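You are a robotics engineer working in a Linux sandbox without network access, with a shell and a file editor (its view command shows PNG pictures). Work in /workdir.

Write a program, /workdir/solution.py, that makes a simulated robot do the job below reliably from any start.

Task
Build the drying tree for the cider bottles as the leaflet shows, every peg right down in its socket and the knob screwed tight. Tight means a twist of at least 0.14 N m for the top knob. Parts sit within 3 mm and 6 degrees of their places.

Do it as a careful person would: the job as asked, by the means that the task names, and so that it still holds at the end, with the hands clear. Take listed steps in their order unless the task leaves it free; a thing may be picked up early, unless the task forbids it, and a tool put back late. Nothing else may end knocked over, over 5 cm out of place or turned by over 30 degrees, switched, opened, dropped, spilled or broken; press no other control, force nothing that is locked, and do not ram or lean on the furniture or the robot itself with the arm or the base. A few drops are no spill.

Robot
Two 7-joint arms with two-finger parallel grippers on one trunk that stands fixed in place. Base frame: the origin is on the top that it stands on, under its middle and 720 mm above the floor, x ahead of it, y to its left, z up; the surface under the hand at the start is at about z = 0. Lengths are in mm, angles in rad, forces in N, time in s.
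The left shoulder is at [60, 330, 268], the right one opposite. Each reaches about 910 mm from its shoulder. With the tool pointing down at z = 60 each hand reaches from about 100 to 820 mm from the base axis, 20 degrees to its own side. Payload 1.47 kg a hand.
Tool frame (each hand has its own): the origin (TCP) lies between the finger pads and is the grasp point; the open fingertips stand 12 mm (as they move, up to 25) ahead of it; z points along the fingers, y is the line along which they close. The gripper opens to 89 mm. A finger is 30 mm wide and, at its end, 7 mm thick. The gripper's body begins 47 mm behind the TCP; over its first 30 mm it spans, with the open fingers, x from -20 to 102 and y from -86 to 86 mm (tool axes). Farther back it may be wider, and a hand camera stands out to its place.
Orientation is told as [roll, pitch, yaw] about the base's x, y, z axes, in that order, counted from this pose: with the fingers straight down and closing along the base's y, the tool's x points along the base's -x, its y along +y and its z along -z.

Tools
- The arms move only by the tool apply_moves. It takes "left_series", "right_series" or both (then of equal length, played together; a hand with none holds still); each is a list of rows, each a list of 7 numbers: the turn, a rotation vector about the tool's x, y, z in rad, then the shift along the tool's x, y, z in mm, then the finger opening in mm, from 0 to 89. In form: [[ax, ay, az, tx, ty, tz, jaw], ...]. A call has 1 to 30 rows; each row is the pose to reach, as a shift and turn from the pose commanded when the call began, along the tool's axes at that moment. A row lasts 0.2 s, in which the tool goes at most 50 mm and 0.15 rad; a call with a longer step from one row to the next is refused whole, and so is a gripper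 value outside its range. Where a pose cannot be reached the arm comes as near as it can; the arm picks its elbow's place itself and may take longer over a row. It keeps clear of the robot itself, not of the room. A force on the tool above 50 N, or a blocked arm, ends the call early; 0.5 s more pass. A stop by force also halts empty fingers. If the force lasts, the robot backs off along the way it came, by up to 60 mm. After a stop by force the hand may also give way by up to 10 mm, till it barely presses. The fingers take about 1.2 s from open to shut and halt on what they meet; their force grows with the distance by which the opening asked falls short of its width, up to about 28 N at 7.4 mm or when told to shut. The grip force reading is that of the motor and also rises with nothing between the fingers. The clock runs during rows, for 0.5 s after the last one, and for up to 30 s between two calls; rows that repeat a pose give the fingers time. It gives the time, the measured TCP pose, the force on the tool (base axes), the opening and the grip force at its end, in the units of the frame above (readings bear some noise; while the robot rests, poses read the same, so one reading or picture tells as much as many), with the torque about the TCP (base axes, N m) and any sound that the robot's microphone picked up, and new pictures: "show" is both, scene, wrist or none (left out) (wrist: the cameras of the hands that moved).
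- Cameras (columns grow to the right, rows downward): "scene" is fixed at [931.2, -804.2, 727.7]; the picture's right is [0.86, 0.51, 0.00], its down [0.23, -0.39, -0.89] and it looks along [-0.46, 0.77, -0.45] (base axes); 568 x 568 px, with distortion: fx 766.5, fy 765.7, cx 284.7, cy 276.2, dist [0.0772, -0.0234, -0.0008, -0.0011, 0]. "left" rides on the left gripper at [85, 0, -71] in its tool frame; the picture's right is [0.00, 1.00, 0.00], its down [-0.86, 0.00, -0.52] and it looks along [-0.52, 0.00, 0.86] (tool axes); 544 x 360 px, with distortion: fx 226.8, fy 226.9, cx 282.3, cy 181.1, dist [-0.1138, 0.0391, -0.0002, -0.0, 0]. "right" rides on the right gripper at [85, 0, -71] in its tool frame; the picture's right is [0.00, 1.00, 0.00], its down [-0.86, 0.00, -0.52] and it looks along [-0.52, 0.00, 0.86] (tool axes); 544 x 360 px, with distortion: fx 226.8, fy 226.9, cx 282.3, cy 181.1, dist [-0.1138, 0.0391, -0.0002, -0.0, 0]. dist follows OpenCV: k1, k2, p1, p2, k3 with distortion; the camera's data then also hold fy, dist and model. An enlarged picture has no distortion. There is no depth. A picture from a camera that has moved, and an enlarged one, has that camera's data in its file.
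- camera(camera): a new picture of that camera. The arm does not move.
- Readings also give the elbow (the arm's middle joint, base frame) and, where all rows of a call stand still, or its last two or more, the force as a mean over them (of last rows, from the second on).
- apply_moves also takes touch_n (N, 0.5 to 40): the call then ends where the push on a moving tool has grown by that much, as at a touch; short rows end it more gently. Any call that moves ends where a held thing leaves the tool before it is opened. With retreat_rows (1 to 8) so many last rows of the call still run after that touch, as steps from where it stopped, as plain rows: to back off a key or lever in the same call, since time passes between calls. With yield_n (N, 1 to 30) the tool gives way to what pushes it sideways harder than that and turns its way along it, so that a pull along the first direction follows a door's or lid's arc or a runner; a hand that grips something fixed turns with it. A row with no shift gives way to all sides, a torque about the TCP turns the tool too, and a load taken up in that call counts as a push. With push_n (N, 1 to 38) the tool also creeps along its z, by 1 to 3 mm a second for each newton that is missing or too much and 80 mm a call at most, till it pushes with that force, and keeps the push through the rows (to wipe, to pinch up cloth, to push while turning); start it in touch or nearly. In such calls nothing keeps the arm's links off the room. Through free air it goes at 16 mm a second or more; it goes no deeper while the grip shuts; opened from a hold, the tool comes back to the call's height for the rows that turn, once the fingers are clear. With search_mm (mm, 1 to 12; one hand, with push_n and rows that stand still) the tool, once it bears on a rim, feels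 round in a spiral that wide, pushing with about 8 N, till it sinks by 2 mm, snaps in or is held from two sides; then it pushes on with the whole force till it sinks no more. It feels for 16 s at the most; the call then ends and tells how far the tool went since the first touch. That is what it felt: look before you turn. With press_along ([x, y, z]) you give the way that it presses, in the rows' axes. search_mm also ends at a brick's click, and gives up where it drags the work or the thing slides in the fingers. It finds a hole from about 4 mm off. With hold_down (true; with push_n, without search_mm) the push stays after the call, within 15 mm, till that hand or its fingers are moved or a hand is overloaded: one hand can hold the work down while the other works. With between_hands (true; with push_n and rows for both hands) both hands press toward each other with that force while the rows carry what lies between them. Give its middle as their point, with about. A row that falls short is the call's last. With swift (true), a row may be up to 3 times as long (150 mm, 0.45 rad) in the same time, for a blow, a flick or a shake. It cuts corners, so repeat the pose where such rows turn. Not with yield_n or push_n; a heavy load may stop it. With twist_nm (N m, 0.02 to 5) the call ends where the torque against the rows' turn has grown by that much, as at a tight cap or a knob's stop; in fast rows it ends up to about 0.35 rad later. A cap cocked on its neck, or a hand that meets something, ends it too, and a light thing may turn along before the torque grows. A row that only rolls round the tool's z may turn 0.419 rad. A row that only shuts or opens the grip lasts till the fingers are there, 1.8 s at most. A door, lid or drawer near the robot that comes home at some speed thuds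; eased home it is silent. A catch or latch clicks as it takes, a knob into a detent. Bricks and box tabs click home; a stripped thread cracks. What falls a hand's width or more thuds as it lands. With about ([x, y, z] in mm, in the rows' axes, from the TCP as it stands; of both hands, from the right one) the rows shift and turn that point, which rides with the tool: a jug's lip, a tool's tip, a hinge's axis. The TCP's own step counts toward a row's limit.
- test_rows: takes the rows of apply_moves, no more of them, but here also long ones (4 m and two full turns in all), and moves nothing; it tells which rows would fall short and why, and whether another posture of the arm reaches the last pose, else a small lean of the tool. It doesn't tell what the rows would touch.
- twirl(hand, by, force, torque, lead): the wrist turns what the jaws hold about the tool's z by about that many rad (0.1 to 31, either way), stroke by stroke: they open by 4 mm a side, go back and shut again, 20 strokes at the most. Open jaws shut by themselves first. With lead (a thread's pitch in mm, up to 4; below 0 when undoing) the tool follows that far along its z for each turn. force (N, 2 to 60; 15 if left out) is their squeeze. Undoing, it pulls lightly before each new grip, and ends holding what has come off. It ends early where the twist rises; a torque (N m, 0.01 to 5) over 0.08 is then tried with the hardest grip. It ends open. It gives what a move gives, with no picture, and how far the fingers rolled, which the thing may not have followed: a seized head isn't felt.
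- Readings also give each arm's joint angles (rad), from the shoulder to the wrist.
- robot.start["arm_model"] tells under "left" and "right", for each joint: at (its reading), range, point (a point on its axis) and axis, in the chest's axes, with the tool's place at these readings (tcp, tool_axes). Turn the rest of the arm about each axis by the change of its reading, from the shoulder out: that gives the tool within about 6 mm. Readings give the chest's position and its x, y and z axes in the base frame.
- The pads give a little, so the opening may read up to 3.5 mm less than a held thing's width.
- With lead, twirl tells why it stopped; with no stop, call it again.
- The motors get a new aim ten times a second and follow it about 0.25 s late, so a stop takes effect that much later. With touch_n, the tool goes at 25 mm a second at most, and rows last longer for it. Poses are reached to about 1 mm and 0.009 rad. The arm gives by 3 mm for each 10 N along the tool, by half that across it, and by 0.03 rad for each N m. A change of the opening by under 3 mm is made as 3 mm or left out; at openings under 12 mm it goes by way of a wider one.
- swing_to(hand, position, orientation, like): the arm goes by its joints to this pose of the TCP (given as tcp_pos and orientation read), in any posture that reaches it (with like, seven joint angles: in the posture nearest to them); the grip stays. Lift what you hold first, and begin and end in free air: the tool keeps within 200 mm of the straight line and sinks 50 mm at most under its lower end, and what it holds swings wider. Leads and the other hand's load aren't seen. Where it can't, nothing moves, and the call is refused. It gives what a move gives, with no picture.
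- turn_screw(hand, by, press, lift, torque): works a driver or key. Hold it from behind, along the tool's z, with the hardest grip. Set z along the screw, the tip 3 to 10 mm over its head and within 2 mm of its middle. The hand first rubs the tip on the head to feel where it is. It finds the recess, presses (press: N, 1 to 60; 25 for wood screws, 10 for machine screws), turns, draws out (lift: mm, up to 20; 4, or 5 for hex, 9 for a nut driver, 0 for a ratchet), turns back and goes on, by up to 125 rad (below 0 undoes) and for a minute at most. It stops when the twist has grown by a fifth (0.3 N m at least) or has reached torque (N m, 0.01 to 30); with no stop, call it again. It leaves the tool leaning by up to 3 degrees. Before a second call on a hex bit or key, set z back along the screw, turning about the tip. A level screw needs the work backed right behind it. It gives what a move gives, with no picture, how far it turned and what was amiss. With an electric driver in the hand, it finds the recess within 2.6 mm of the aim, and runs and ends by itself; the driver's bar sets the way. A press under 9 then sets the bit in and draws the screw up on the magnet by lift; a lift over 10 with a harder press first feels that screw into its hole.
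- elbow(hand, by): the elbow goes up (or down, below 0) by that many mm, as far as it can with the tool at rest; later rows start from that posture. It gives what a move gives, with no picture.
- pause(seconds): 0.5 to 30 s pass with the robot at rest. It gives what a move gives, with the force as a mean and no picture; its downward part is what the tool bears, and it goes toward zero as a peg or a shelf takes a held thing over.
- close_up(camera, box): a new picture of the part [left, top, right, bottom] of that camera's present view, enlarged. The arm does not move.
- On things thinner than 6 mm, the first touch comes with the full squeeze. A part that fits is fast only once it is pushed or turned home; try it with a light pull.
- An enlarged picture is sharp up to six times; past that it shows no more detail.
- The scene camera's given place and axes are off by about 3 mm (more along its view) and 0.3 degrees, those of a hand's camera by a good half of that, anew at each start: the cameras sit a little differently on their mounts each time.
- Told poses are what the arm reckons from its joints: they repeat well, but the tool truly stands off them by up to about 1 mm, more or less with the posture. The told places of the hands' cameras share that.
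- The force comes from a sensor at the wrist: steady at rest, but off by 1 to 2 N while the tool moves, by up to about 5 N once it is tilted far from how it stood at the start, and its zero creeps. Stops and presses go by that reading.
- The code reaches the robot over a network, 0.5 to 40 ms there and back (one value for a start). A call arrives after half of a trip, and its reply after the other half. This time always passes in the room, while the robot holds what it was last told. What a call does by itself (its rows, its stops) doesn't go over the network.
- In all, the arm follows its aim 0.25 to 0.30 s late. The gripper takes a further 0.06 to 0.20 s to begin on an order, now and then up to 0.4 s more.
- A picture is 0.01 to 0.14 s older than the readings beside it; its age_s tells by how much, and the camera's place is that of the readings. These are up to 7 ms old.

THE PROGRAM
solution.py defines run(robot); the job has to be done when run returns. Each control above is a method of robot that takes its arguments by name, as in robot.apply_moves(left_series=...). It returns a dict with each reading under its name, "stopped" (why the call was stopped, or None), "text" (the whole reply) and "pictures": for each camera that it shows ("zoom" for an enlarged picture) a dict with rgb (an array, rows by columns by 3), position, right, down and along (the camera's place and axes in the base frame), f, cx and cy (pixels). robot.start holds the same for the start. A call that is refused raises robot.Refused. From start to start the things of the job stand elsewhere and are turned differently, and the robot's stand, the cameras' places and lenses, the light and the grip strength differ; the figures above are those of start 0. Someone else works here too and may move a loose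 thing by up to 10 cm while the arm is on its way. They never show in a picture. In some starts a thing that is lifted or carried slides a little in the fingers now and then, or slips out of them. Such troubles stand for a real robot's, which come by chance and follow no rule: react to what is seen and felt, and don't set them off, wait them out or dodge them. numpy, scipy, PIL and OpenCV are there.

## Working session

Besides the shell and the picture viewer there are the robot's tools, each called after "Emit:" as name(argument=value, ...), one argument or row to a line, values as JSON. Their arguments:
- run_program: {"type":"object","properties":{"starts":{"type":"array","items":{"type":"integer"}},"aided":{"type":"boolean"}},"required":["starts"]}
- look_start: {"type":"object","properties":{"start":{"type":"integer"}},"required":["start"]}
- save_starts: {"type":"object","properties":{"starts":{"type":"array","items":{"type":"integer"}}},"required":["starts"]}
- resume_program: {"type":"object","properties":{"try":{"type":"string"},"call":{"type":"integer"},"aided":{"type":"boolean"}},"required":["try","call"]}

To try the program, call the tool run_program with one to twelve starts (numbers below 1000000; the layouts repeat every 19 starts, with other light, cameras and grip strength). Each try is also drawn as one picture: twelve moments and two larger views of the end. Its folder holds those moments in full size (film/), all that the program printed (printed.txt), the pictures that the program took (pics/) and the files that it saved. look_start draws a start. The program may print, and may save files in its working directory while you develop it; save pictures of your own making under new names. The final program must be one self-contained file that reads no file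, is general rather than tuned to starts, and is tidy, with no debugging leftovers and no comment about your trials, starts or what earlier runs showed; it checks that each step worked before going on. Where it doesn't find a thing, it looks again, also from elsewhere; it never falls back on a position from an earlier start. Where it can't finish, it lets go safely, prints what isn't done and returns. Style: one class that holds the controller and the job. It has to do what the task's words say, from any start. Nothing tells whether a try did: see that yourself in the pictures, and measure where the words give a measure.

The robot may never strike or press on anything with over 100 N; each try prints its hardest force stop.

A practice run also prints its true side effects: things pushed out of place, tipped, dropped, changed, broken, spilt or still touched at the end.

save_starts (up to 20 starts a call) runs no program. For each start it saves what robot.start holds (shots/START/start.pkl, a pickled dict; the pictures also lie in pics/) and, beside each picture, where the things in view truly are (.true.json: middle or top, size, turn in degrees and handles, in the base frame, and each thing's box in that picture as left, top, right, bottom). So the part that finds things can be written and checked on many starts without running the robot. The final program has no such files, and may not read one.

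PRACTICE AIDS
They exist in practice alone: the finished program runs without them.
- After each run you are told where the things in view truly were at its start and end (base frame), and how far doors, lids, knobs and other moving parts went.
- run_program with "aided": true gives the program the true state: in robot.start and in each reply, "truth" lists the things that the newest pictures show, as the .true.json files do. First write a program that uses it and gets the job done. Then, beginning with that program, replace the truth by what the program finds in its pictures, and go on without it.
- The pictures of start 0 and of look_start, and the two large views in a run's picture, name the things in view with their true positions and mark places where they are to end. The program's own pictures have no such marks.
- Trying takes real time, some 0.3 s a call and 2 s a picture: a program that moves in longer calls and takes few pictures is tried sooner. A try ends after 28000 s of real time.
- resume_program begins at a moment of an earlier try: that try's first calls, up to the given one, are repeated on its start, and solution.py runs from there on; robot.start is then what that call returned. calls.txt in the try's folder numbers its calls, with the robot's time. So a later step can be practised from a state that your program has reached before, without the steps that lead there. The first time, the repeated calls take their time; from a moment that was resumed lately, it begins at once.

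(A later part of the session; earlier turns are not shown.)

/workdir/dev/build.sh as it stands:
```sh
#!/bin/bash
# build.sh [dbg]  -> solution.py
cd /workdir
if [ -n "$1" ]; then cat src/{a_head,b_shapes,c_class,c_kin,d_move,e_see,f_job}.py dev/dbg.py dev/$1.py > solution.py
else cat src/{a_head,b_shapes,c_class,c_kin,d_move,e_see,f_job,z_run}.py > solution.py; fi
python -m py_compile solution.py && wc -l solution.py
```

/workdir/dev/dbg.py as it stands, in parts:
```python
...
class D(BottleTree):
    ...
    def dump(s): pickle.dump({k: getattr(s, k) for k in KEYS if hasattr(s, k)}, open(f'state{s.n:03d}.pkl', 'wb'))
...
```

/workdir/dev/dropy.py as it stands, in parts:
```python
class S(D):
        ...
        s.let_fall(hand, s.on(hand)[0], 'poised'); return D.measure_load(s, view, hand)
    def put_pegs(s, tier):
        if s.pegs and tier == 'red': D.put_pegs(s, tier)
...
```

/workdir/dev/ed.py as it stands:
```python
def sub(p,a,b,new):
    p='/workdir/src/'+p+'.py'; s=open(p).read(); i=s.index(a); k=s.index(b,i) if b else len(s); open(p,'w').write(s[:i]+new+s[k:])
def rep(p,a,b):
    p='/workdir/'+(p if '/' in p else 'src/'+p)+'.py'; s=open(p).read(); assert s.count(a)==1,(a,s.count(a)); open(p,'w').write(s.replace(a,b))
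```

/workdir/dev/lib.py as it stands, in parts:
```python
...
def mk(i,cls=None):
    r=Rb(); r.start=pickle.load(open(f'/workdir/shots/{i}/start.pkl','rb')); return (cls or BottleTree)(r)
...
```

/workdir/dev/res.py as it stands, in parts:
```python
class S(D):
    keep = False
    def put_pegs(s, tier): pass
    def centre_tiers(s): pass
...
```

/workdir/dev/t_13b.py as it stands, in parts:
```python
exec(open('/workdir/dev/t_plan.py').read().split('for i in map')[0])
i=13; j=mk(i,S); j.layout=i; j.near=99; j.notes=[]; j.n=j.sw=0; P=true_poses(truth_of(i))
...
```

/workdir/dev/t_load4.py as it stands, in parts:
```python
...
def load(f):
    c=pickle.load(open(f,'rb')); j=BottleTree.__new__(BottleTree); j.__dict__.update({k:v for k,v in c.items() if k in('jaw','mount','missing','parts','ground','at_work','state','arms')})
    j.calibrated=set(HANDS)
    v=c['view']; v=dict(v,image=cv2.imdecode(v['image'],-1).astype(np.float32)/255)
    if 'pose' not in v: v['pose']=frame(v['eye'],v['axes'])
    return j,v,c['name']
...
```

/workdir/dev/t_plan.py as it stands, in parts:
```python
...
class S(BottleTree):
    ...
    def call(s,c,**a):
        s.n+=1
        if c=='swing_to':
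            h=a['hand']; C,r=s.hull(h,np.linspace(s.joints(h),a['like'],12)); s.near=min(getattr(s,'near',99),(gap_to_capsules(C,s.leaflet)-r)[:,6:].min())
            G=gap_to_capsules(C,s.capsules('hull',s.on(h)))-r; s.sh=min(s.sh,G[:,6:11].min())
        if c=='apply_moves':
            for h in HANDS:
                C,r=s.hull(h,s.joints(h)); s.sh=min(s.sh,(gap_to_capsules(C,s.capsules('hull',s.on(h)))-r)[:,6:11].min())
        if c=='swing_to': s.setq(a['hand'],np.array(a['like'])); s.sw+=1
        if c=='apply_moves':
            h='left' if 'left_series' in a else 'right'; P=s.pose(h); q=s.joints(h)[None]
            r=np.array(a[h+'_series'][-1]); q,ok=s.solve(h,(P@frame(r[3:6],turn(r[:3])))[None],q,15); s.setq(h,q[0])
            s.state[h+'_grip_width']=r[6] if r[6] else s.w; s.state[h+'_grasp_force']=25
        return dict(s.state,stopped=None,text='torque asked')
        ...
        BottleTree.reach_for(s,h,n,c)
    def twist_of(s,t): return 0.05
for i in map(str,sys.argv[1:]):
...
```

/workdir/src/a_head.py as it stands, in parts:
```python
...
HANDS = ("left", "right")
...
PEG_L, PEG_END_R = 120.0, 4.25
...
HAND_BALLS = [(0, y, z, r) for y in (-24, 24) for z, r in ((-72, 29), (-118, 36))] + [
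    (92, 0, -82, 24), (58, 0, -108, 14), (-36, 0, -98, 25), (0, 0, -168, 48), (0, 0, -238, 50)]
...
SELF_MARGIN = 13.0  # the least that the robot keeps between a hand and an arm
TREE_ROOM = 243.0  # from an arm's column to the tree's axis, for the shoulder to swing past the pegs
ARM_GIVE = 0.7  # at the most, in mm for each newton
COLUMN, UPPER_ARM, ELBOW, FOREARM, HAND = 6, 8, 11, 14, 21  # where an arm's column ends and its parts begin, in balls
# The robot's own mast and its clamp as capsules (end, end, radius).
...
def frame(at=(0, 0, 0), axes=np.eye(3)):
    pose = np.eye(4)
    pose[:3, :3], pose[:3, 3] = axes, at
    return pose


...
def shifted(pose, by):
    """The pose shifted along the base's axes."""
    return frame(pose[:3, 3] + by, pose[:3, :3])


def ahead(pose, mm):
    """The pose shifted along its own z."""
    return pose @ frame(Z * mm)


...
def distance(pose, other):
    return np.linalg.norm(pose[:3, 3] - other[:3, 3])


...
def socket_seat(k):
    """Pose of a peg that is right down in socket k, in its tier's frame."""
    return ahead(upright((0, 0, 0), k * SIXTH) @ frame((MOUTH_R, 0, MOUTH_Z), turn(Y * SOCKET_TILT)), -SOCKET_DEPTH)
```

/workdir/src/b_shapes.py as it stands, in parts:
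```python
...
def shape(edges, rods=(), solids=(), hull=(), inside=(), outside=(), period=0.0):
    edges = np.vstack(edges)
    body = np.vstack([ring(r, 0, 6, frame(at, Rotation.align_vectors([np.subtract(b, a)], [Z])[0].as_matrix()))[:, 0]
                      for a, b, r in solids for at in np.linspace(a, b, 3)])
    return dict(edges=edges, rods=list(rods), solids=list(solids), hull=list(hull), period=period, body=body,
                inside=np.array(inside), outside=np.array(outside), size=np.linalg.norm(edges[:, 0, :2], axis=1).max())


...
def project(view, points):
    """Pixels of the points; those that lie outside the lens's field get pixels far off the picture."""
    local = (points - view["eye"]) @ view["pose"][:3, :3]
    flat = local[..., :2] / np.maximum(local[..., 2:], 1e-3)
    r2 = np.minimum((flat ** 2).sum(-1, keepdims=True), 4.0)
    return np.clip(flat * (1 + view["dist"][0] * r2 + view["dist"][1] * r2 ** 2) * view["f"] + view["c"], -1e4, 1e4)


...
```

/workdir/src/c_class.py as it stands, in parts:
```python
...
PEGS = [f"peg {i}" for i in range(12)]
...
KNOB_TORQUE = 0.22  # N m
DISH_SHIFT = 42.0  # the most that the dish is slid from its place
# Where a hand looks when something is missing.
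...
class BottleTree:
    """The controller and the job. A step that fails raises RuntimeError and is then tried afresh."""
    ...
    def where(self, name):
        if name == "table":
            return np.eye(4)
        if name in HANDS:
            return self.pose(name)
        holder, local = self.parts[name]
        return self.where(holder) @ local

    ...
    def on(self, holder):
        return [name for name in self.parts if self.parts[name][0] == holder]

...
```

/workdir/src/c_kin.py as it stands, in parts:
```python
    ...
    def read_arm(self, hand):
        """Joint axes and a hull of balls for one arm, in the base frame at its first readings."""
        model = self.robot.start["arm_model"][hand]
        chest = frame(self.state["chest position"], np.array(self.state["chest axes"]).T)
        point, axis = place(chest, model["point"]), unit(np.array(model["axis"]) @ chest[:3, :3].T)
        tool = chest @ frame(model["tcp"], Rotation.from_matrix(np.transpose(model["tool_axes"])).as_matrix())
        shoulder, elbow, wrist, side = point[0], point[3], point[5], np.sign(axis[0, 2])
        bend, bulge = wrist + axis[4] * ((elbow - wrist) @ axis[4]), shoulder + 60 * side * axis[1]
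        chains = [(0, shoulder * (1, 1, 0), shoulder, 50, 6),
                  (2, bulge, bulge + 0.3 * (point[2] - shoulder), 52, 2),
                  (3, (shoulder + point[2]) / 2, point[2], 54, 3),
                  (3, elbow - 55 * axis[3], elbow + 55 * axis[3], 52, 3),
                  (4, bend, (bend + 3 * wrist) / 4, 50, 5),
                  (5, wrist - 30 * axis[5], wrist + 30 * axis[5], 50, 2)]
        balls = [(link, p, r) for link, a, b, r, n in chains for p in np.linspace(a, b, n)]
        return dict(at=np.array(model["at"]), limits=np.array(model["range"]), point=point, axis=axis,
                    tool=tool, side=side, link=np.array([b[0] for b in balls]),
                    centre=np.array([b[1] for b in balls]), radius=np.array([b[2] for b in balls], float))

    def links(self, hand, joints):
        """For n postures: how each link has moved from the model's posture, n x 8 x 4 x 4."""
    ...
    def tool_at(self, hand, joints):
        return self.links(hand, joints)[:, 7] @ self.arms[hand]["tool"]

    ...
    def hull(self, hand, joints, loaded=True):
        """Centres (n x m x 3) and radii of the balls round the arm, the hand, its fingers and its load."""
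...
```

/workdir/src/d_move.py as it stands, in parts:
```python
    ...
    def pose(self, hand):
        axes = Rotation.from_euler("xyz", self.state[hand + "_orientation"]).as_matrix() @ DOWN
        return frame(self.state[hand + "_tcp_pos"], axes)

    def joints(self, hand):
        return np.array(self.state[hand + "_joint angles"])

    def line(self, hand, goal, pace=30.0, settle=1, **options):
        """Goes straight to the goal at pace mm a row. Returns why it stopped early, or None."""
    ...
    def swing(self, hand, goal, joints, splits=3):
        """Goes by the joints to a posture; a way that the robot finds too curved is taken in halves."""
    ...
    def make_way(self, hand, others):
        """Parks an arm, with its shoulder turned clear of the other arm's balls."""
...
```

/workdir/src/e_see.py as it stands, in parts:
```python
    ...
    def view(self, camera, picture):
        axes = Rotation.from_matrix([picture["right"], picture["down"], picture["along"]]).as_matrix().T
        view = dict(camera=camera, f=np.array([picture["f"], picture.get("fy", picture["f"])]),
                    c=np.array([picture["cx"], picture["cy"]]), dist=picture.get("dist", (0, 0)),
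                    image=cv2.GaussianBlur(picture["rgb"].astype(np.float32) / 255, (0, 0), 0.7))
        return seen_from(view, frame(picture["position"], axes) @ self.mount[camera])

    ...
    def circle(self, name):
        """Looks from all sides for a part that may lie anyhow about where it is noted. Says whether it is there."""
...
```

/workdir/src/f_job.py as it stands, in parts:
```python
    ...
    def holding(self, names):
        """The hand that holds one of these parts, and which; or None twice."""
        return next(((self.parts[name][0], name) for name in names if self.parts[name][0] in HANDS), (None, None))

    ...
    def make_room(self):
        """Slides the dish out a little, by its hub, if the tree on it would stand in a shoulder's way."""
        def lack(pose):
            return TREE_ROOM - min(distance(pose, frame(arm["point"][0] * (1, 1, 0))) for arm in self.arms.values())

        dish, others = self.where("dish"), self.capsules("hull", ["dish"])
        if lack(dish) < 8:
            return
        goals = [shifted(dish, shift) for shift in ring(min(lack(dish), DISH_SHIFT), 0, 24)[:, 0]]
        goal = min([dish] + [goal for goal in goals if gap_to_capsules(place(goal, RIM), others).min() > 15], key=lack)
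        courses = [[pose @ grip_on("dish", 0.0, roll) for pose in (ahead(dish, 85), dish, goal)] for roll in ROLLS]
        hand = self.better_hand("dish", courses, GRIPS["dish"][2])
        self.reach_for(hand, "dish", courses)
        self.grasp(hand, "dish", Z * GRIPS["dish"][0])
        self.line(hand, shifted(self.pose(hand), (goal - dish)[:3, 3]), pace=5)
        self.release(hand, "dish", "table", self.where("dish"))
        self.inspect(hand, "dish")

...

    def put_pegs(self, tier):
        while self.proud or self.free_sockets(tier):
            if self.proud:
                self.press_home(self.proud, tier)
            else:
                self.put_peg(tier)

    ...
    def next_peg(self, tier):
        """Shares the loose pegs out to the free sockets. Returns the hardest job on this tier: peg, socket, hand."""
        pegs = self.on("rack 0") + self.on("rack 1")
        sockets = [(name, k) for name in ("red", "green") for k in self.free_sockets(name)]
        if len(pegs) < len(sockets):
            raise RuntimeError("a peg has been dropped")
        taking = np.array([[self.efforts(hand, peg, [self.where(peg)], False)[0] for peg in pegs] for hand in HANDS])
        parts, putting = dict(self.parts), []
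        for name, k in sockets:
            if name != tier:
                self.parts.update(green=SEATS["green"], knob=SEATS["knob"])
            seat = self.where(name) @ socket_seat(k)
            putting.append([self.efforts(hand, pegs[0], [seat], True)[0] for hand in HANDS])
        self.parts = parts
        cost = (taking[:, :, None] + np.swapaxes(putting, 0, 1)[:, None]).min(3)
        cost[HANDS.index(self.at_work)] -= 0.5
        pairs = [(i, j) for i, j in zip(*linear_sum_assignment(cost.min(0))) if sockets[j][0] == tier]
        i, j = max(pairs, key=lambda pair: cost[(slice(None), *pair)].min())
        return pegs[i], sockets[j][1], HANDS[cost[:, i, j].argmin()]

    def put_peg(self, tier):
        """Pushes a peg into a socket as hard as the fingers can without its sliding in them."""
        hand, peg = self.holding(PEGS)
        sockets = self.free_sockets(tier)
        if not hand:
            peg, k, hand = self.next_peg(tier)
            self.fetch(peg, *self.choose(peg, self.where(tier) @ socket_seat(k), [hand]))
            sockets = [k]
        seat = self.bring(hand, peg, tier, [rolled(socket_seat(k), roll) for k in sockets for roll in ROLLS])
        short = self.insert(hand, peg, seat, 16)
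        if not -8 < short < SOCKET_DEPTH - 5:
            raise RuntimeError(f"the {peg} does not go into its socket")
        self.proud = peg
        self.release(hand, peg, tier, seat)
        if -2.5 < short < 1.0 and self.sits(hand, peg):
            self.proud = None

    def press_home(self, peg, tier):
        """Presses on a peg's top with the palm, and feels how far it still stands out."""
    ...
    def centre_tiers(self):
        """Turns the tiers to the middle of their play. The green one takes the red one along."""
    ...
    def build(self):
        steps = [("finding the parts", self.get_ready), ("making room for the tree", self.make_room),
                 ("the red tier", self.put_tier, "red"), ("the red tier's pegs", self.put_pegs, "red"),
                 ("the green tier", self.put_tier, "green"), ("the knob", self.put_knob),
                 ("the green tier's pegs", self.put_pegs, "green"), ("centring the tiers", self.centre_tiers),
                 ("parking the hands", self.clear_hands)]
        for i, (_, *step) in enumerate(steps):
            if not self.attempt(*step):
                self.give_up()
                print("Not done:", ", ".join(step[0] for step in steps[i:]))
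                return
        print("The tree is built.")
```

```bash
cd /workdir; cat > dev/shoulder.py <<'EOF'
def run(robot):
    j = S = D(robot, '040_start203/state307.pkl'); out = []
    def shot(tag):
        v = j.view('scene', robot.camera(camera='scene')['pictures']['scene']); c = project(v, np.array([90., 320, 290]))
        z = j.view('scene', robot.close_up(camera='scene', box=[int(c[0] - 100), int(c[1] - 100), int(c[0] + 100), int(c[1] + 100)])['pictures']['zoom'])
        r = j.view('right', robot.camera(camera='right')['pictures']['right'])
        pickle.dump(dict(z=z, r=r, q=j.joints('left'), arms=j.arms), open(f'sh_{tag}.pkl', 'wb'))
    shot('a'); print(j.joints('left'))
    q = np.array([-2.2, 0.65, 2.0, 1.86, -0.42, 1.78, 0.46])
    for tag, j1 in (('b', -2.6), ('c', -2.9)):
        q = j.joints('left').copy(); q[0] = j1; j.swing('left', j.tool_at('left', q)[0], q); shot(tag); print(j.joints('left'))
EOF
sed -n '300,309p' runs/040_start203/calls.txt; dev/build.sh shoulder; python - <<'EOF'
import json,pickle,numpy as np
s=pickle.load(open('/workdir/shots/13/start.pkl','rb')); m=s['arm_model']['left']
print({k:np.round(v,2).tolist() for k,v in m.items() if k in('at','point','axis')})
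EOF
```

```text
300 619.3 s close_up
301 620.8 s apply_moves
302 626.6 s apply_moves
303 628.2 s apply_moves
304 629.6 s apply_moves
305 629.6 s close_up
306 634.5 s apply_moves
307 635.4 s swing_to
308 638.9 s swing_to
309 640.6 s swing_to
1775 solution.py
{'at': [-1.56, -0.27, 0.01, 2.1, 0.0, 1.31, 1.59], 'point': [[60.0, 330.0, 0.0], [60.0, 330.0, 0.0], [59.1, 252.9, 282.7], [60.2, 303.6, 296.5], [67.3, 654.4, 282.2], [67.3, 654.4, 282.2], [68.9, 730.4, 185.3]], 'axis': [[0.0, 0.0, -1.0], [-1.0, 0.01, 0.0], [0.0, 0.26, -0.96], [-1.0, 0.02, 0.0], [-0.02, -0.97, 0.26], [-1.0, 0.02, 0.0], [0.0, -0.0, 1.0]]}
```

```bash
cd /workdir; cat > dev/shoulder.py <<'EOF'
def run(robot):
    j = D(robot)
    def shot(tag):
        v = j.view('scene', robot.camera(camera='scene')['pictures']['scene']); c = project(v, np.array([60., 330, 330]))
        z = j.view('scene', robot.close_up(camera='scene', box=[int(c[0] - 110), max(0, int(c[1] - 110)), int(c[0] + 110), int(c[1] + 110)])['pictures']['zoom'])
        pickle.dump(dict(z=z, q=j.joints('left'), arms=j.arms), open(f'sh_{tag}.pkl', 'wb'))
    j.at_work = 'right'; j.make_way('right', [])
    for tag, q in (('a', (-1.3, -0.3, 0.3, 1.8, 0.1, 1.7, 0)), ('b', (-2.09, -0.3, 0.9, 1.8, 0.1, 1.7, 0)), ('c', (-2.09, -0.8, 0.9, 2.0, 0.3, 1.9, 0)), ('d', (-0.52, -0.3, 0.0, 1.8, 0.0, 1.7, 0))):
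        q = np.array(q); j.swing('left', j.tool_at('left', q)[0], q); shot(tag); print(j.joints('left'))
EOF
dev/build.sh shoulder
```

```text
1773 solution.py
```

Emit:
run_program(
  starts=[3],
  aided=true,
)

```text
start 3: the program crashed; ended at 7 s after 4 calls; force stops 0; side effects: none; picture: runs/041_start3/film.png
truly, at the start (base frame, mm): drip dish middle [428.0, 40.0, 35.0], turned 134.0 degrees; red tier middle [188.0, -134.0, 68.0], turned 1.0 degrees; green tier middle [638.0, 126.0, 63.0], turned -71.0 degrees; bottle peg middle [127.0, 4.0, 66.0], turned 43.0 degrees; bottle peg middle [166.0, 40.0, 66.0], turned 43.0 degrees; bottle peg middle [204.0, 75.0, 66.0], turned 43.0 degrees; bottle peg middle [92.0, 43.0, 66.0], turned 43.0 degrees; bottle peg middle [130.0, 78.0, 66.0], turned 43.0 degrees; bottle peg middle [169.0, 113.0, 66.0], turned 43.0 degrees; bottle peg middle [552.0, 291.0, 66.0], turned 12.0 degrees; bottle peg middle [603.0, 302.0, 66.0], turned 12.0 degrees; bottle peg middle [654.0, 313.0, 66.0], turned 12.0 degrees; bottle peg middle [541.0, 342.0, 66.0], turned 12.0 degrees; bottle peg middle [592.0, 353.0, 66.0], turned 12.0 degrees; bottle peg middle [643.0, 364.0, 66.0], turned 12.0 degrees; top knob middle [760.0, 229.0, 18.0], turned 32.0 degrees
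truly, at the end (base frame, mm): drip dish middle [428.0, 40.0, 35.0], turned 134.0 degrees; red tier middle [188.0, -134.0, 68.0], turned 1.0 degrees; green tier middle [638.0, 126.0, 63.0], turned -71.0 degrees; bottle peg middle [127.0, 4.0, 66.0], turned 43.0 degrees; bottle peg middle [166.0, 40.0, 66.0], turned 43.0 degrees; bottle peg middle [204.0, 75.0, 66.0], turned 43.0 degrees; bottle peg middle [92.0, 43.0, 66.0], turned 43.0 degrees; bottle peg middle [130.0, 78.0, 66.0], turned 43.0 degrees; bottle peg middle [169.0, 113.0, 66.0], turned 43.0 degrees; bottle peg middle [552.0, 291.0, 66.0], turned 12.0 degrees; bottle peg middle [603.0, 302.0, 66.0], turned 12.0 degrees; bottle peg middle [654.0, 313.0, 66.0], turned 12.0 degrees; bottle peg middle [541.0, 342.0, 66.0], turned 12.0 degrees; bottle peg middle [592.0, 353.0, 66.0], turned 12.0 degrees; bottle peg middle [643.0, 364.0, 66.0], turned 12.0 degrees; top knob middle [760.0, 229.0, 18.0], turned 32.0 degrees
Traceback (most recent call last):
  File "solution.py", line 1773, in run
    q = np.array(q); j.swing('left', j.tool_at('left', q)[0], q); shot(tag); print(j.joints('left'))
                                                                  ~~~~^^^^^
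  File "solution.py", line 1769, in shot
    z = j.view('scene', robot.close_up(camera='scene', box=[int(c[0] - 110), max(0, int(c[1] - 110)), int(c[0] + 110), int(c[1] + 110)])['pictures']['zoom'])
                        ~~~~~~~~~~~~~~^^^^^^^^^^^^^^^^^^^^^^^^^^^^^^^^^^^^^^^^^^^^^^^^^^^^^^^^^^^^^^^^^^^^^^^^^^^^^^^^^^^^^^^^^^^^^^^^^^
Refused: -42 is not a number from 0 to 568
```

```bash
cd /workdir; sed -i 's/box=\[int(c\[0\] - 110), max/box=[max(0, int(c[0] - 110)), max/' dev/shoulder.py; dev/build.sh shoulder
```

```text
1773 solution.py
```

Emit:
run_program(
  starts=[13],
  aided=true,
)

```text
start 13: the program ran to its end; ended at 11 s after 13 calls; force stops 0; side effects: none; picture: runs/042_start13/film.png
truly, at the start (base frame, mm): drip dish middle [257.0, 291.0, 35.0], turned -90.0 degrees; red tier middle [464.0, 33.0, 68.0], turned 18.0 degrees; green tier middle [483.0, 465.0, 63.0], turned 91.0 degrees; bottle peg middle [258.0, -56.0, 66.0], turned 106.0 degrees; bottle peg middle [244.0, -6.0, 66.0], turned 106.0 degrees; bottle peg middle [230.0, 44.0, 66.0], turned 106.0 degrees; bottle peg middle [208.0, -70.0, 66.0], turned 106.0 degrees; bottle peg middle [194.0, -20.0, 66.0], turned 106.0 degrees; bottle peg middle [180.0, 31.0, 66.0], turned 106.0 degrees; bottle peg middle [249.0, 483.0, 66.0], turned 86.0 degrees; bottle peg middle [252.0, 535.0, 66.0], turned 86.0 degrees; bottle peg middle [256.0, 587.0, 66.0], turned 86.0 degrees; bottle peg middle [197.0, 486.0, 66.0], turned 86.0 degrees; bottle peg middle [201.0, 538.0, 66.0], turned 86.0 degrees; bottle peg middle [204.0, 590.0, 66.0], turned 86.0 degrees; top knob middle [464.0, 570.0, 18.0], turned 101.0 degrees
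truly, at the end (base frame, mm): drip dish middle [257.0, 291.0, 35.0], turned -90.0 degrees; red tier middle [464.0, 33.0, 68.0], turned 18.0 degrees; green tier middle [483.0, 465.0, 63.0], turned 91.0 degrees; bottle peg middle [258.0, -56.0, 66.0], turned 106.0 degrees; bottle peg middle [244.0, -6.0, 66.0], turned 106.0 degrees; bottle peg middle [230.0, 44.0, 66.0], turned 106.0 degrees; bottle peg middle [208.0, -70.0, 66.0], turned 106.0 degrees; bottle peg middle [194.0, -20.0, 66.0], turned 106.0 degrees; bottle peg middle [180.0, 31.0, 66.0], turned 106.0 degrees; bottle peg middle [249.0, 483.0, 66.0], turned 86.0 degrees; bottle peg middle [252.0, 535.0, 66.0], turned 86.0 degrees; bottle peg middle [256.0, 587.0, 66.0], turned 86.0 degrees; bottle peg middle [197.0, 486.0, 66.0], turned 86.0 degrees; bottle peg middle [201.0, 538.0, 66.0], turned 86.0 degrees; bottle peg middle [204.0, 590.0, 66.0], turned 86.0 degrees; top knob middle [464.0, 570.0, 18.0], turned 101.0 degrees
[-1.29 -0.3   0.29  1.8   0.1   1.7   0.  ]
[-1.99 -0.27  0.83  1.8   0.07  1.7   0.04]
[-2.07 -0.78  0.89  2.    0.29  1.89  0.01]
[-0.5  -0.3  -0.01  1.8  -0.01  1.7   0.  ]
```

```bash
cd /workdir; cat > dev/t_sh.py <<'EOF'
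exec(open('/workdir/dev/lib.py').read())
j=mk(13); ims=[]
for t in 'abcd':
    d=pickle.load(open(f'runs/042_start13/sh_{t}.pkl','rb')); v=d['z']; im=(v['image']*255).astype(np.uint8); s=640/im.shape[0]; im=cv2.resize(im,None,fx=s,fy=s)
    C,r=j.hull('left',d['q'])
    for k,(c,rr) in enumerate(zip(C[0][:HAND],r)):
        u=(project(v,c)+.5)*s; R=rr*v['f'][0]/((c-v['eye'])@v['pose'][:3,2])*s
        cv2.circle(im,tuple(int(x) for x in u),int(R),(255,0,0) if COLUMN<=k<UPPER_ARM else (0,0,255),1)
    ax=-j.links('left',d['q'])[0,1,:3,:3]@j.arms['left']['axis'][1]
    for mm in range(0,161,20):
        u=(project(v,np.array([60,330,268.])+mm*ax)+.5)*s; cv2.circle(im,tuple(int(x) for x in u),2,(0,160,0),-1)
    ims.append(im[120:600,:520])
cv2.imwrite('tmp/sh.png',np.vstack([np.hstack(ims[:2]),np.hstack(ims[2:])])[...,::-1])
EOF
python dev/t_sh.py
```

```text
(no output)
```

View /workdir/tmp/sh.png

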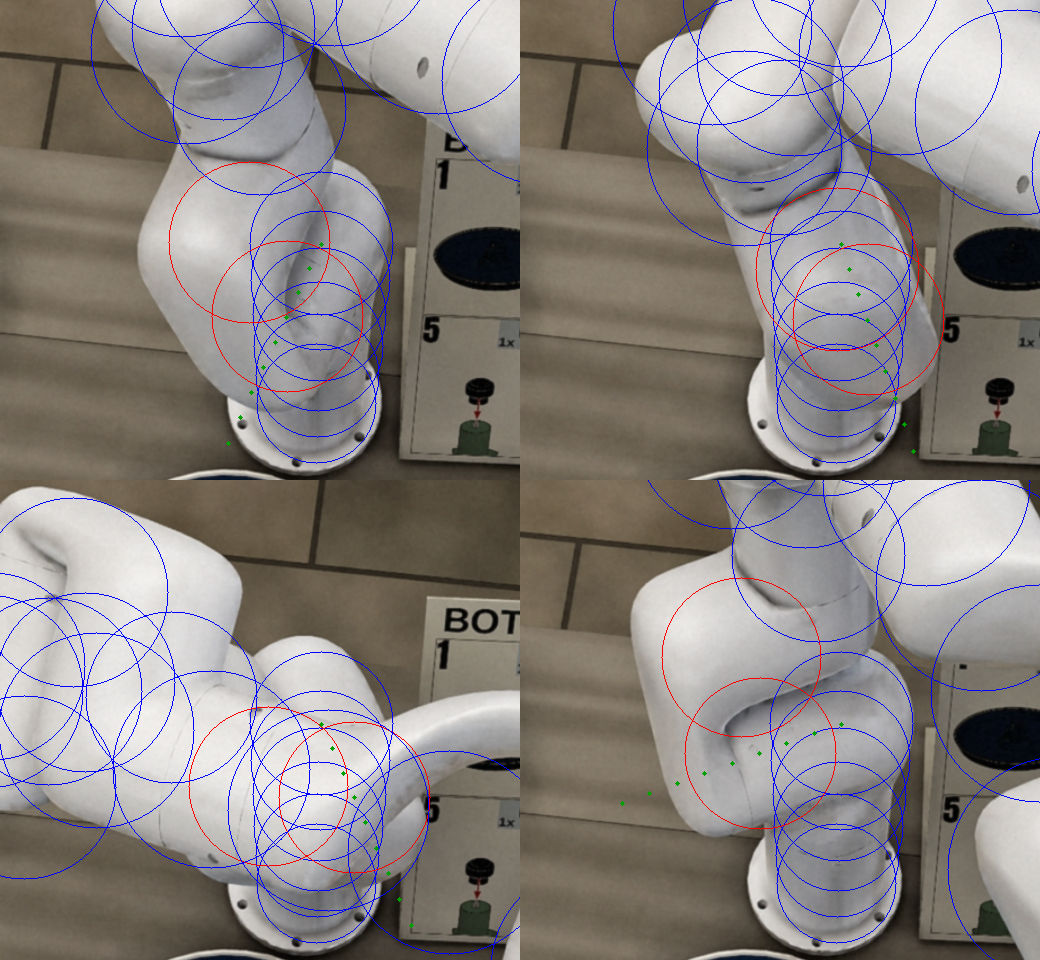

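```bash
cd /workdir; cat > /tmp/e6.py <<'EOF'
exec(open('dev/ed.py').read())
rep('c_kin','shoulder + 60 * side * axis[1]','shoulder + 80 * side * axis[1]')
rep('c_kin','(2, bulge, bulge + 0.3 * (point[2] - shoulder), 52, 2),','(2, bulge, bulge + 0.37 * (point[2] - shoulder), 52, 3),')
rep('a_head','= 6, 8, 11, 14, 21 ','= 6, 9, 12, 15, 22 ')
EOF
python /tmp/e6.py; ls runs/042_start13/pics; cat > dev/t_sh2.py <<'EOF'
exec(open('/workdir/dev/lib.py').read())
from PIL import Image
j=mk(13); ims=[]; fs=sorted(glob.glob('runs/042_start13/pics/*scene.png'))[-4:]
for t,f in zip('abcd',fs):
    d=pickle.load(open(f'runs/042_start13/sh_{t}.pkl','rb')); z=d['z']; im=np.array(Image.open(f).convert('RGB')); s=1.6
    v=j.view('scene',j.robot.start['pictures']['scene']); im=cv2.resize(im,None,fx=s,fy=s,interpolation=cv2.INTER_CUBIC)
    C,r=j.hull('left',d['q'])
    for k,(c,rr) in enumerate(zip(C[0][:HAND+len(HAND_BALLS)],r)):
        u=(project(v,c)+.5)*s; R=rr*v['f'][0]/((c-v['eye'])@v['pose'][:3,2])*s
        cv2.circle(im,tuple(int(x) for x in u),int(R),(255,0,0) if COLUMN<=k<UPPER_ARM else (0,160,0) if ELBOW<=k<FOREARM else (0,0,255),1)
    c=(project(v,np.array([60,330,330.]))*s).astype(int); x0=max(0,c[0]-280); ims.append(im[:480,x0:x0+600])
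cv2.imwrite('tmp/sh.png',np.vstack([np.hstack(ims[:2]),np.hstack(ims[2:])])[...,::-1])
EOF
python dev/t_sh2.py
```

```text
000_left.json
000_left.png
000_right.json
000_right.png
000_scene.json
000_scene.png
004_scene.json
004_scene.png
005_zoom.json
005_zoom.png
007_scene.json
007_scene.png
008_zoom.json
008_zoom.png
010_scene.json
010_scene.png
011_zoom.json
011_zoom.png
013_scene.json
013_scene.png
014_zoom.json
014_zoom.png
```

View /workdir/tmp/sh.png

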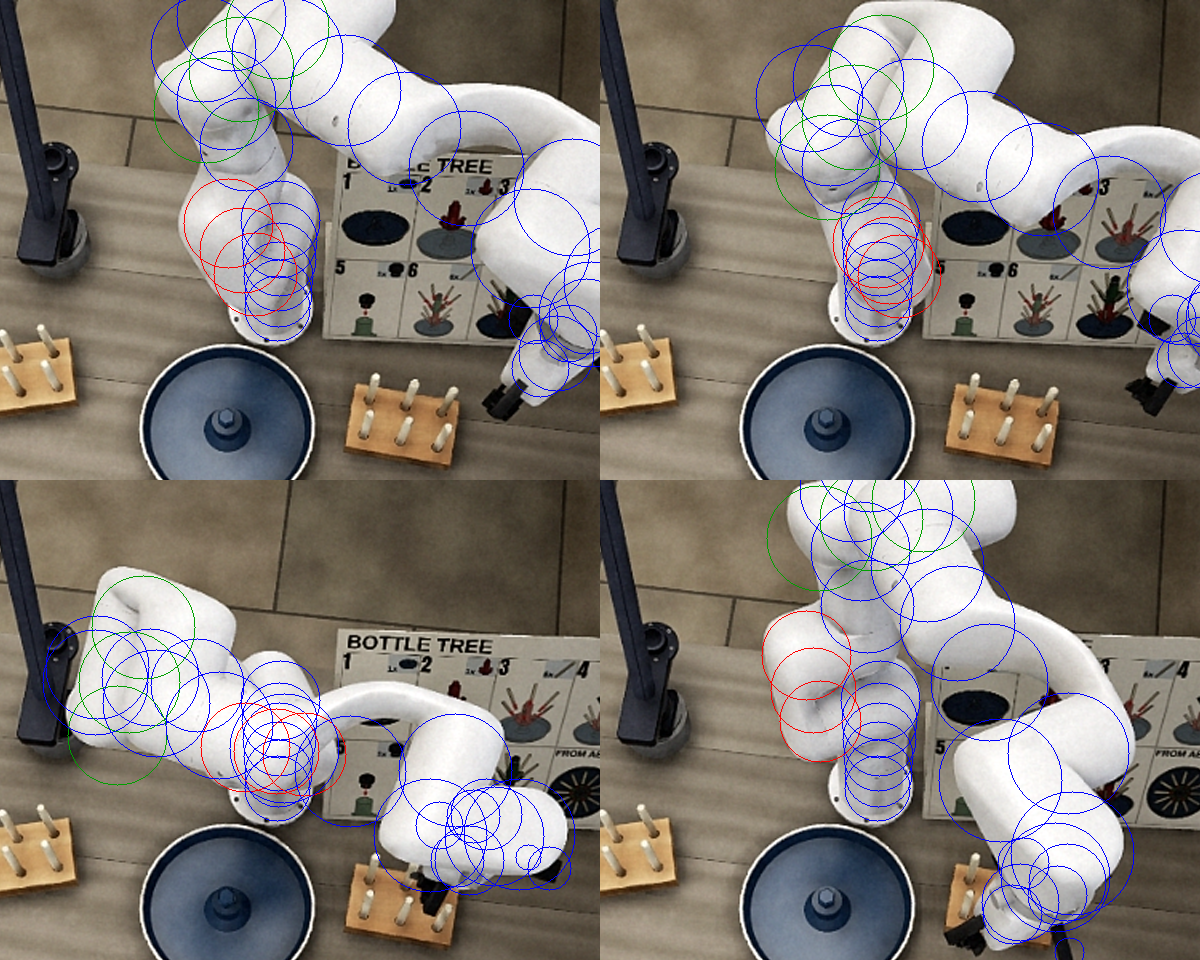

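```bash
cd /workdir; cat > /tmp/e7.py <<'EOF'
exec(open('dev/ed.py').read())
sub('c_kin','''        bend, bulge = wrist''','''        balls = [(link''','''        bend, plate = wrist + axis[4] * ((elbow - wrist) @ axis[4]), 80 * side * axis  # the joints' side plates
        chains = [(0, shoulder * (1, 1, 0), shoulder, 50, 6),
                  (2, shoulder + plate[1], shoulder + plate[1] + 0.37 * (point[2] - shoulder), 52, 3),
                  (3, (shoulder + point[2]) / 2, point[2], 54, 3),
                  (4, elbow + 0.4 * plate[3], elbow - plate[3], 50, 3),
                  (4, bend - plate[3], bend - plate[3], 48, 1),
                  (4, bend, (bend + wrist) / 2, 50, 4),
                  (5, (bend + 2 * wrist) / 3 - 0.7 * plate[5], wrist - 1.1 * plate[5], 42, 3),
                  (5, wrist - 30 * axis[5], wrist + 30 * axis[5], 50, 2)]
''')
rep('a_head','= 6, 9, 12, 15, 22 ','= 6, 9, 12, 16, 25 ')
EOF
python /tmp/e7.py; python dev/t_sh2.py; cat > dev/t_sh3.py <<'EOF'
exec(open('/workdir/dev/lib.py').read())
ims=[]
for i in (0,2,5,8,11,16):
    j=mk(i); v=j.view('scene',j.robot.start['pictures']['scene']); s=.9; im=cv2.resize(j.robot.start['pictures']['scene']['rgb'],None,fx=s,fy=s)
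    for h in HANDS:
        C,r=j.hull(h,j.joints(h))
        for k,(c,rr) in enumerate(zip(C[0][:HAND],r)):
            u=(project(v,c)+.5)*s; R=rr*v['f'][0]/((c-v['eye'])@v['pose'][:3,2])*s
            if k>=COLUMN: cv2.circle(im,tuple(int(x) for x in u),int(R),(255,0,0) if h=='right' else (0,0,255),1)
    ims.append(im[:330,:400])
a=cv2.imread('tmp/sh.png')[...,::-1]
cv2.imwrite('tmp/sh.png',np.vstack([a[480:],np.hstack(ims[:3]),np.hstack(ims[3:])])[...,::-1])
EOF
python dev/t_sh3.py
```

```text
(no output)
```

View /workdir/tmp/sh.png

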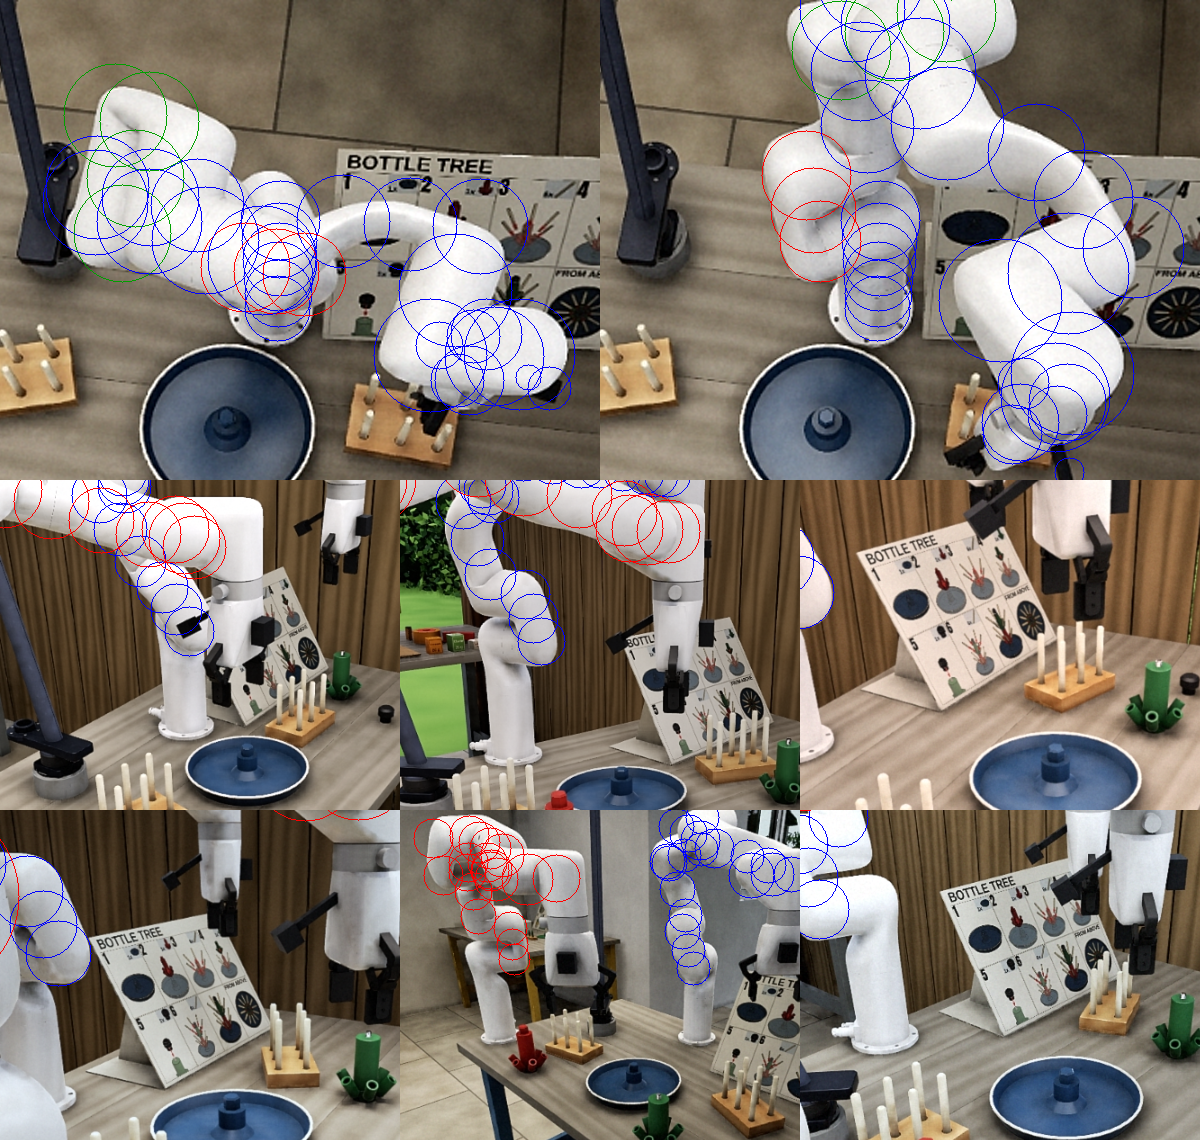

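```bash
cd /workdir; cat > /tmp/e8.py <<'EOF'
exec(open('dev/ed.py').read())
rep('c_kin','''                  (4, bend - plate[3], bend - plate[3], 48, 1),
''','''                  (4, bend - plate[3], (3 * bend + wrist) / 4 - plate[3], 48, 2),
''')
rep('a_head','= 6, 9, 12, 16, 25 ','= 6, 9, 12, 17, 26 ')
rep('a_head','''TREE_ROOM = 243.0  # from an arm's column to the tree's axis, for the shoulder to swing past the pegs
''','''SHOULDER_ROOM = 155.0  # what a shoulder needs round it to turn on its column
TREE_ROOM = 247.0  # from a column to the tree's axis, for a hand to get at the sockets on that side
''')
rep('c_class','DISH_SHIFT = 42.0','DISH_SHIFT = 44.0')
rep('f_job','''        """Slides the dish out a little, by its hub, if the tree on it would stand in a shoulder's way."""''',
'''        """Slides the dish out a little, by its hub, if it stands too near to an arm's column."""''')
rep('f_job','''        self.line(hand, shifted(self.pose(hand), (goal - dish)[:3, 3]), pace=5)
''','''        aim = shifted(self.pose(hand), (goal - dish)[:3, 3])
        for _ in range(2):  # the arm gives under the drag
            self.line(hand, aim, pace=5)
''')
sub('f_job','''    def put_pegs(self, tier):''','''        pegs = self.on("rack 0")''','''    def put_pegs(self, tier, all_round=True):
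        """Fills a tier's sockets; unless all round, not those in which a peg would keep a shoulder from turning."""
        def wanted():
            return [k for k in self.free_sockets(tier) if all_round or all(
                distance(ahead(self.where(tier) @ socket_seat(k), PEG_L), frame(arm["point"][0])) > SHOULDER_ROOM
                for arm in self.arms.values())]

        while self.proud or wanted():
            if self.proud:
                self.press_home(self.proud, tier)
            else:
                self.put_peg(tier, wanted())

    def free_sockets(self, tier):
        taken = [self.parts[peg][1] for peg in self.on(tier) if peg in PEGS]
        return [k for k in range(6) if all(distance(socket_seat(k), peg) > 10 for peg in taken)]

    def next_peg(self, tier, wanted):
        """Shares the loose pegs out to the free sockets. Returns the hardest of the wanted jobs: peg, socket, hand."""
''')
rep('f_job','''        pairs = [(i, j) for i, j in zip(*linear_sum_assignment(cost.min(0))) if sockets[j][0] == tier]
''','''        pairs = [(i, j) for i, j in zip(*linear_sum_assignment(cost.min(0))) if sockets[j] in product([tier], wanted)]
''')
rep('f_job','''    def put_peg(self, tier):
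        """Pushes a peg into a socket as hard as the fingers can without its sliding in them."""
        hand, peg = self.holding(PEGS)
        sockets = self.free_sockets(tier)
        if not hand:
            peg, k, hand = self.next_peg(tier)
''','''    def put_peg(self, tier, sockets):
        """Pushes a peg into one of the sockets as hard as the fingers can without its sliding in them."""
        hand, peg = self.holding(PEGS)
        if not hand:
            peg, k, hand = self.next_peg(tier, sockets)
''')
rep('f_job','''                 ("the green tier's pegs", self.put_pegs, "green"), ("centring the tiers", self.centre_tiers),
                 ("parking the hands", self.clear_hands)]
''','''                 ("the green tier's pegs", self.put_pegs, "green", False), ("centring the tiers", self.centre_tiers),
                 ("any peg beside a shoulder", self.put_pegs, "green"), ("parking the hands", self.clear_hands)]
''')
rep('dev/dropy','def put_pegs(s, tier):','def put_pegs(s, tier, *a):')
rep('dev/res','def put_pegs(s, tier): pass','def put_pegs(s, tier, *a): pass')
rep('dev/t_plan','G[:,6:11]','G[:,6:ELBOW]'); rep('dev/t_plan','[:,6:11].min())','[:,6:ELBOW].min())')
rep('dev/t_plan','''    def twist_of''','''    def centre_tiers(s): s.notes.append('C'); BottleTree.centre_tiers(s)
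    def lose(s,n,why='lost'): raise RuntimeError(n+' '+why)
    def twist_of''')
EOF
python /tmp/e8.py; dev/build.sh; awk 'length>120{print FILENAME": "FNR": "length}' src/*.py; export OMP_NUM_THREADS=1; (python dev/t_plan.py 13 13,30 13,10 0 > tmp/p1.txt 2>&1 &); python dev/t_plan.py 13,15 13,45 1 7 > tmp/p2.txt 2>&1; sleep 15; cat tmp/p1.txt tmp/p2.txt | grep -v -E '^travel|is built' | cut -c1-260 | uniq | head -30
```

```text
1671 solution.py
13 68s 405 98 leaf 32 sh 70 Rdish Rred L6/-0.6 p-0.8 L11 L7 R5 R0 L1 Lgreen Lknob L8 p-0.3 L9 L2 L10 L3 C R4/-0.3 p-0.3
13,30 69s 402 95 leaf 32 sh 20 Rdish Rred R4/-0.6 p-0.6 L7/-0.3 p-0.3 L2 L11 L8 L3 Lgreen Lknob L6/-0.6 p-0.6 L9 R5 L10 L0 L1 C
13,10 71s 398 91 leaf 32 sh 24 Rdish Rred R4/-0.6 p-0.6 L8 R2 L9 L0 L3 Lgreen Lknob L6/-0.3 p-0.3 L7 R5 L11 L10 L1 C
0 71s 387 91 leaf 30 sh 46 Rred R6/-0.8 p-0.6 L11/-0.3 p-0.3 L7 L4 L9 L2 Lgreen Lknob L8/-0.6 p0.3 L1 R5 L10 L3 L0 C
13,15 69s 402 95 leaf 28 sh 28 Rdish Rred R4/-0.6 p-0.6 L11 L7 R2 L6 L3 Lgreen Lknob L8/-0.3 p-0.3 L9 R5 L10 L1 L0 C
13,45 69s 404 97 leaf 30 sh 58 Rdish Rred L6/-0.3 p-0.6 R4/-0.3 p-0.3 L8 L9 L0 L10 Lgreen Lknob L7 L11 R5 L2 L1 C R3/-0.3 p-0.3
1 75s 418 111 leaf 31 sh 99 Lred R7/0.3 p0.3 R4 L8 L2 L11 L1 Lgreen Lknob/0.3 Rknob R3 R5 L9 L0 L6 L10 C
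7 62s 385 89 leaf 26 sh 99 Lred L7 R5 L9 L2 L10 L8 Lgreen Lknob L1/-0.3 p-0.3 R4 L11 L3 L0 L6 C
```

```bash
cd /workdir && ls && ls dev src && wc -l src/* solution.py && cat dev/build.sh
```

```text
__pycache__
dev
old
pics
runs
shots
solution.py
src
start0
tmp
dev:
base.py
build.sh
callib.py
col.py
collect.py
dbg.py
dbg0.py
droplib.py
dropx.py
dropy.py
e1.py
e2.py
ed.py
fit4.py
fit_geo.py
fit_geo2.py
fit_geo3.py
full.py
grid.py
jlib.py
lib.py
mont.py
ov.py
p1.py
p1_init.py
p2.py
p3.py
peek.py
pole.py
reach.py
reach2.py
res.py
shoulder.py
simlib.py
sk.sh
slipx.py
t_13.py
t_13b.py
t_156.py
t_cal.py
t_coarse.py
t_cost.py
t_dense.py
t_drop0.py
t_drop1.py
t_drop2.py
t_fit.py
t_leaf.py
t_leaf2.py
t_leaf3.py
t_load.py
t_load2.py
t_load3.py
t_load4.py
t_load5.py
t_load6.py
t_member.py
t_out.py
t_park.py
t_pick.py
t_plan.py
t_route.py
t_self.py
t_sh.py
t_sh2.py
t_sh3.py
t_show.py
t_sock.py
t_sock2.py
t_sock3.py
t_sock4.py
t_state.py
top.py
top2.py
vis0.py
x1.py
x2.py
x3.py
x4.py
x5.py
x6.py
x7.py

src:
a_head.py
b_shapes.py
c_class.py
c_kin.py
d_move.py
e_see.py
f_job.py
z_run.py
   151 src/a_head.py
   371 src/b_shapes.py
   146 src/c_class.py
   149 src/c_kin.py
   121 src/d_move.py
   273 src/e_see.py
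   456 src/f_job.py
     4 src/z_run.py
  1671 solution.py
  3342 total
#!/bin/bash
# build.sh [dbg]  -> solution.py
cd /workdir
if [ -n "$1" ]; then cat src/{a_head,b_shapes,c_class,c_kin,d_move,e_see,f_job}.py dev/dbg.py dev/$1.py > solution.py
else cat src/{a_head,b_shapes,c_class,c_kin,d_move,e_see,f_job,z_run}.py > solution.py; fi
python -m py_compile solution.py && wc -l solution.py
```

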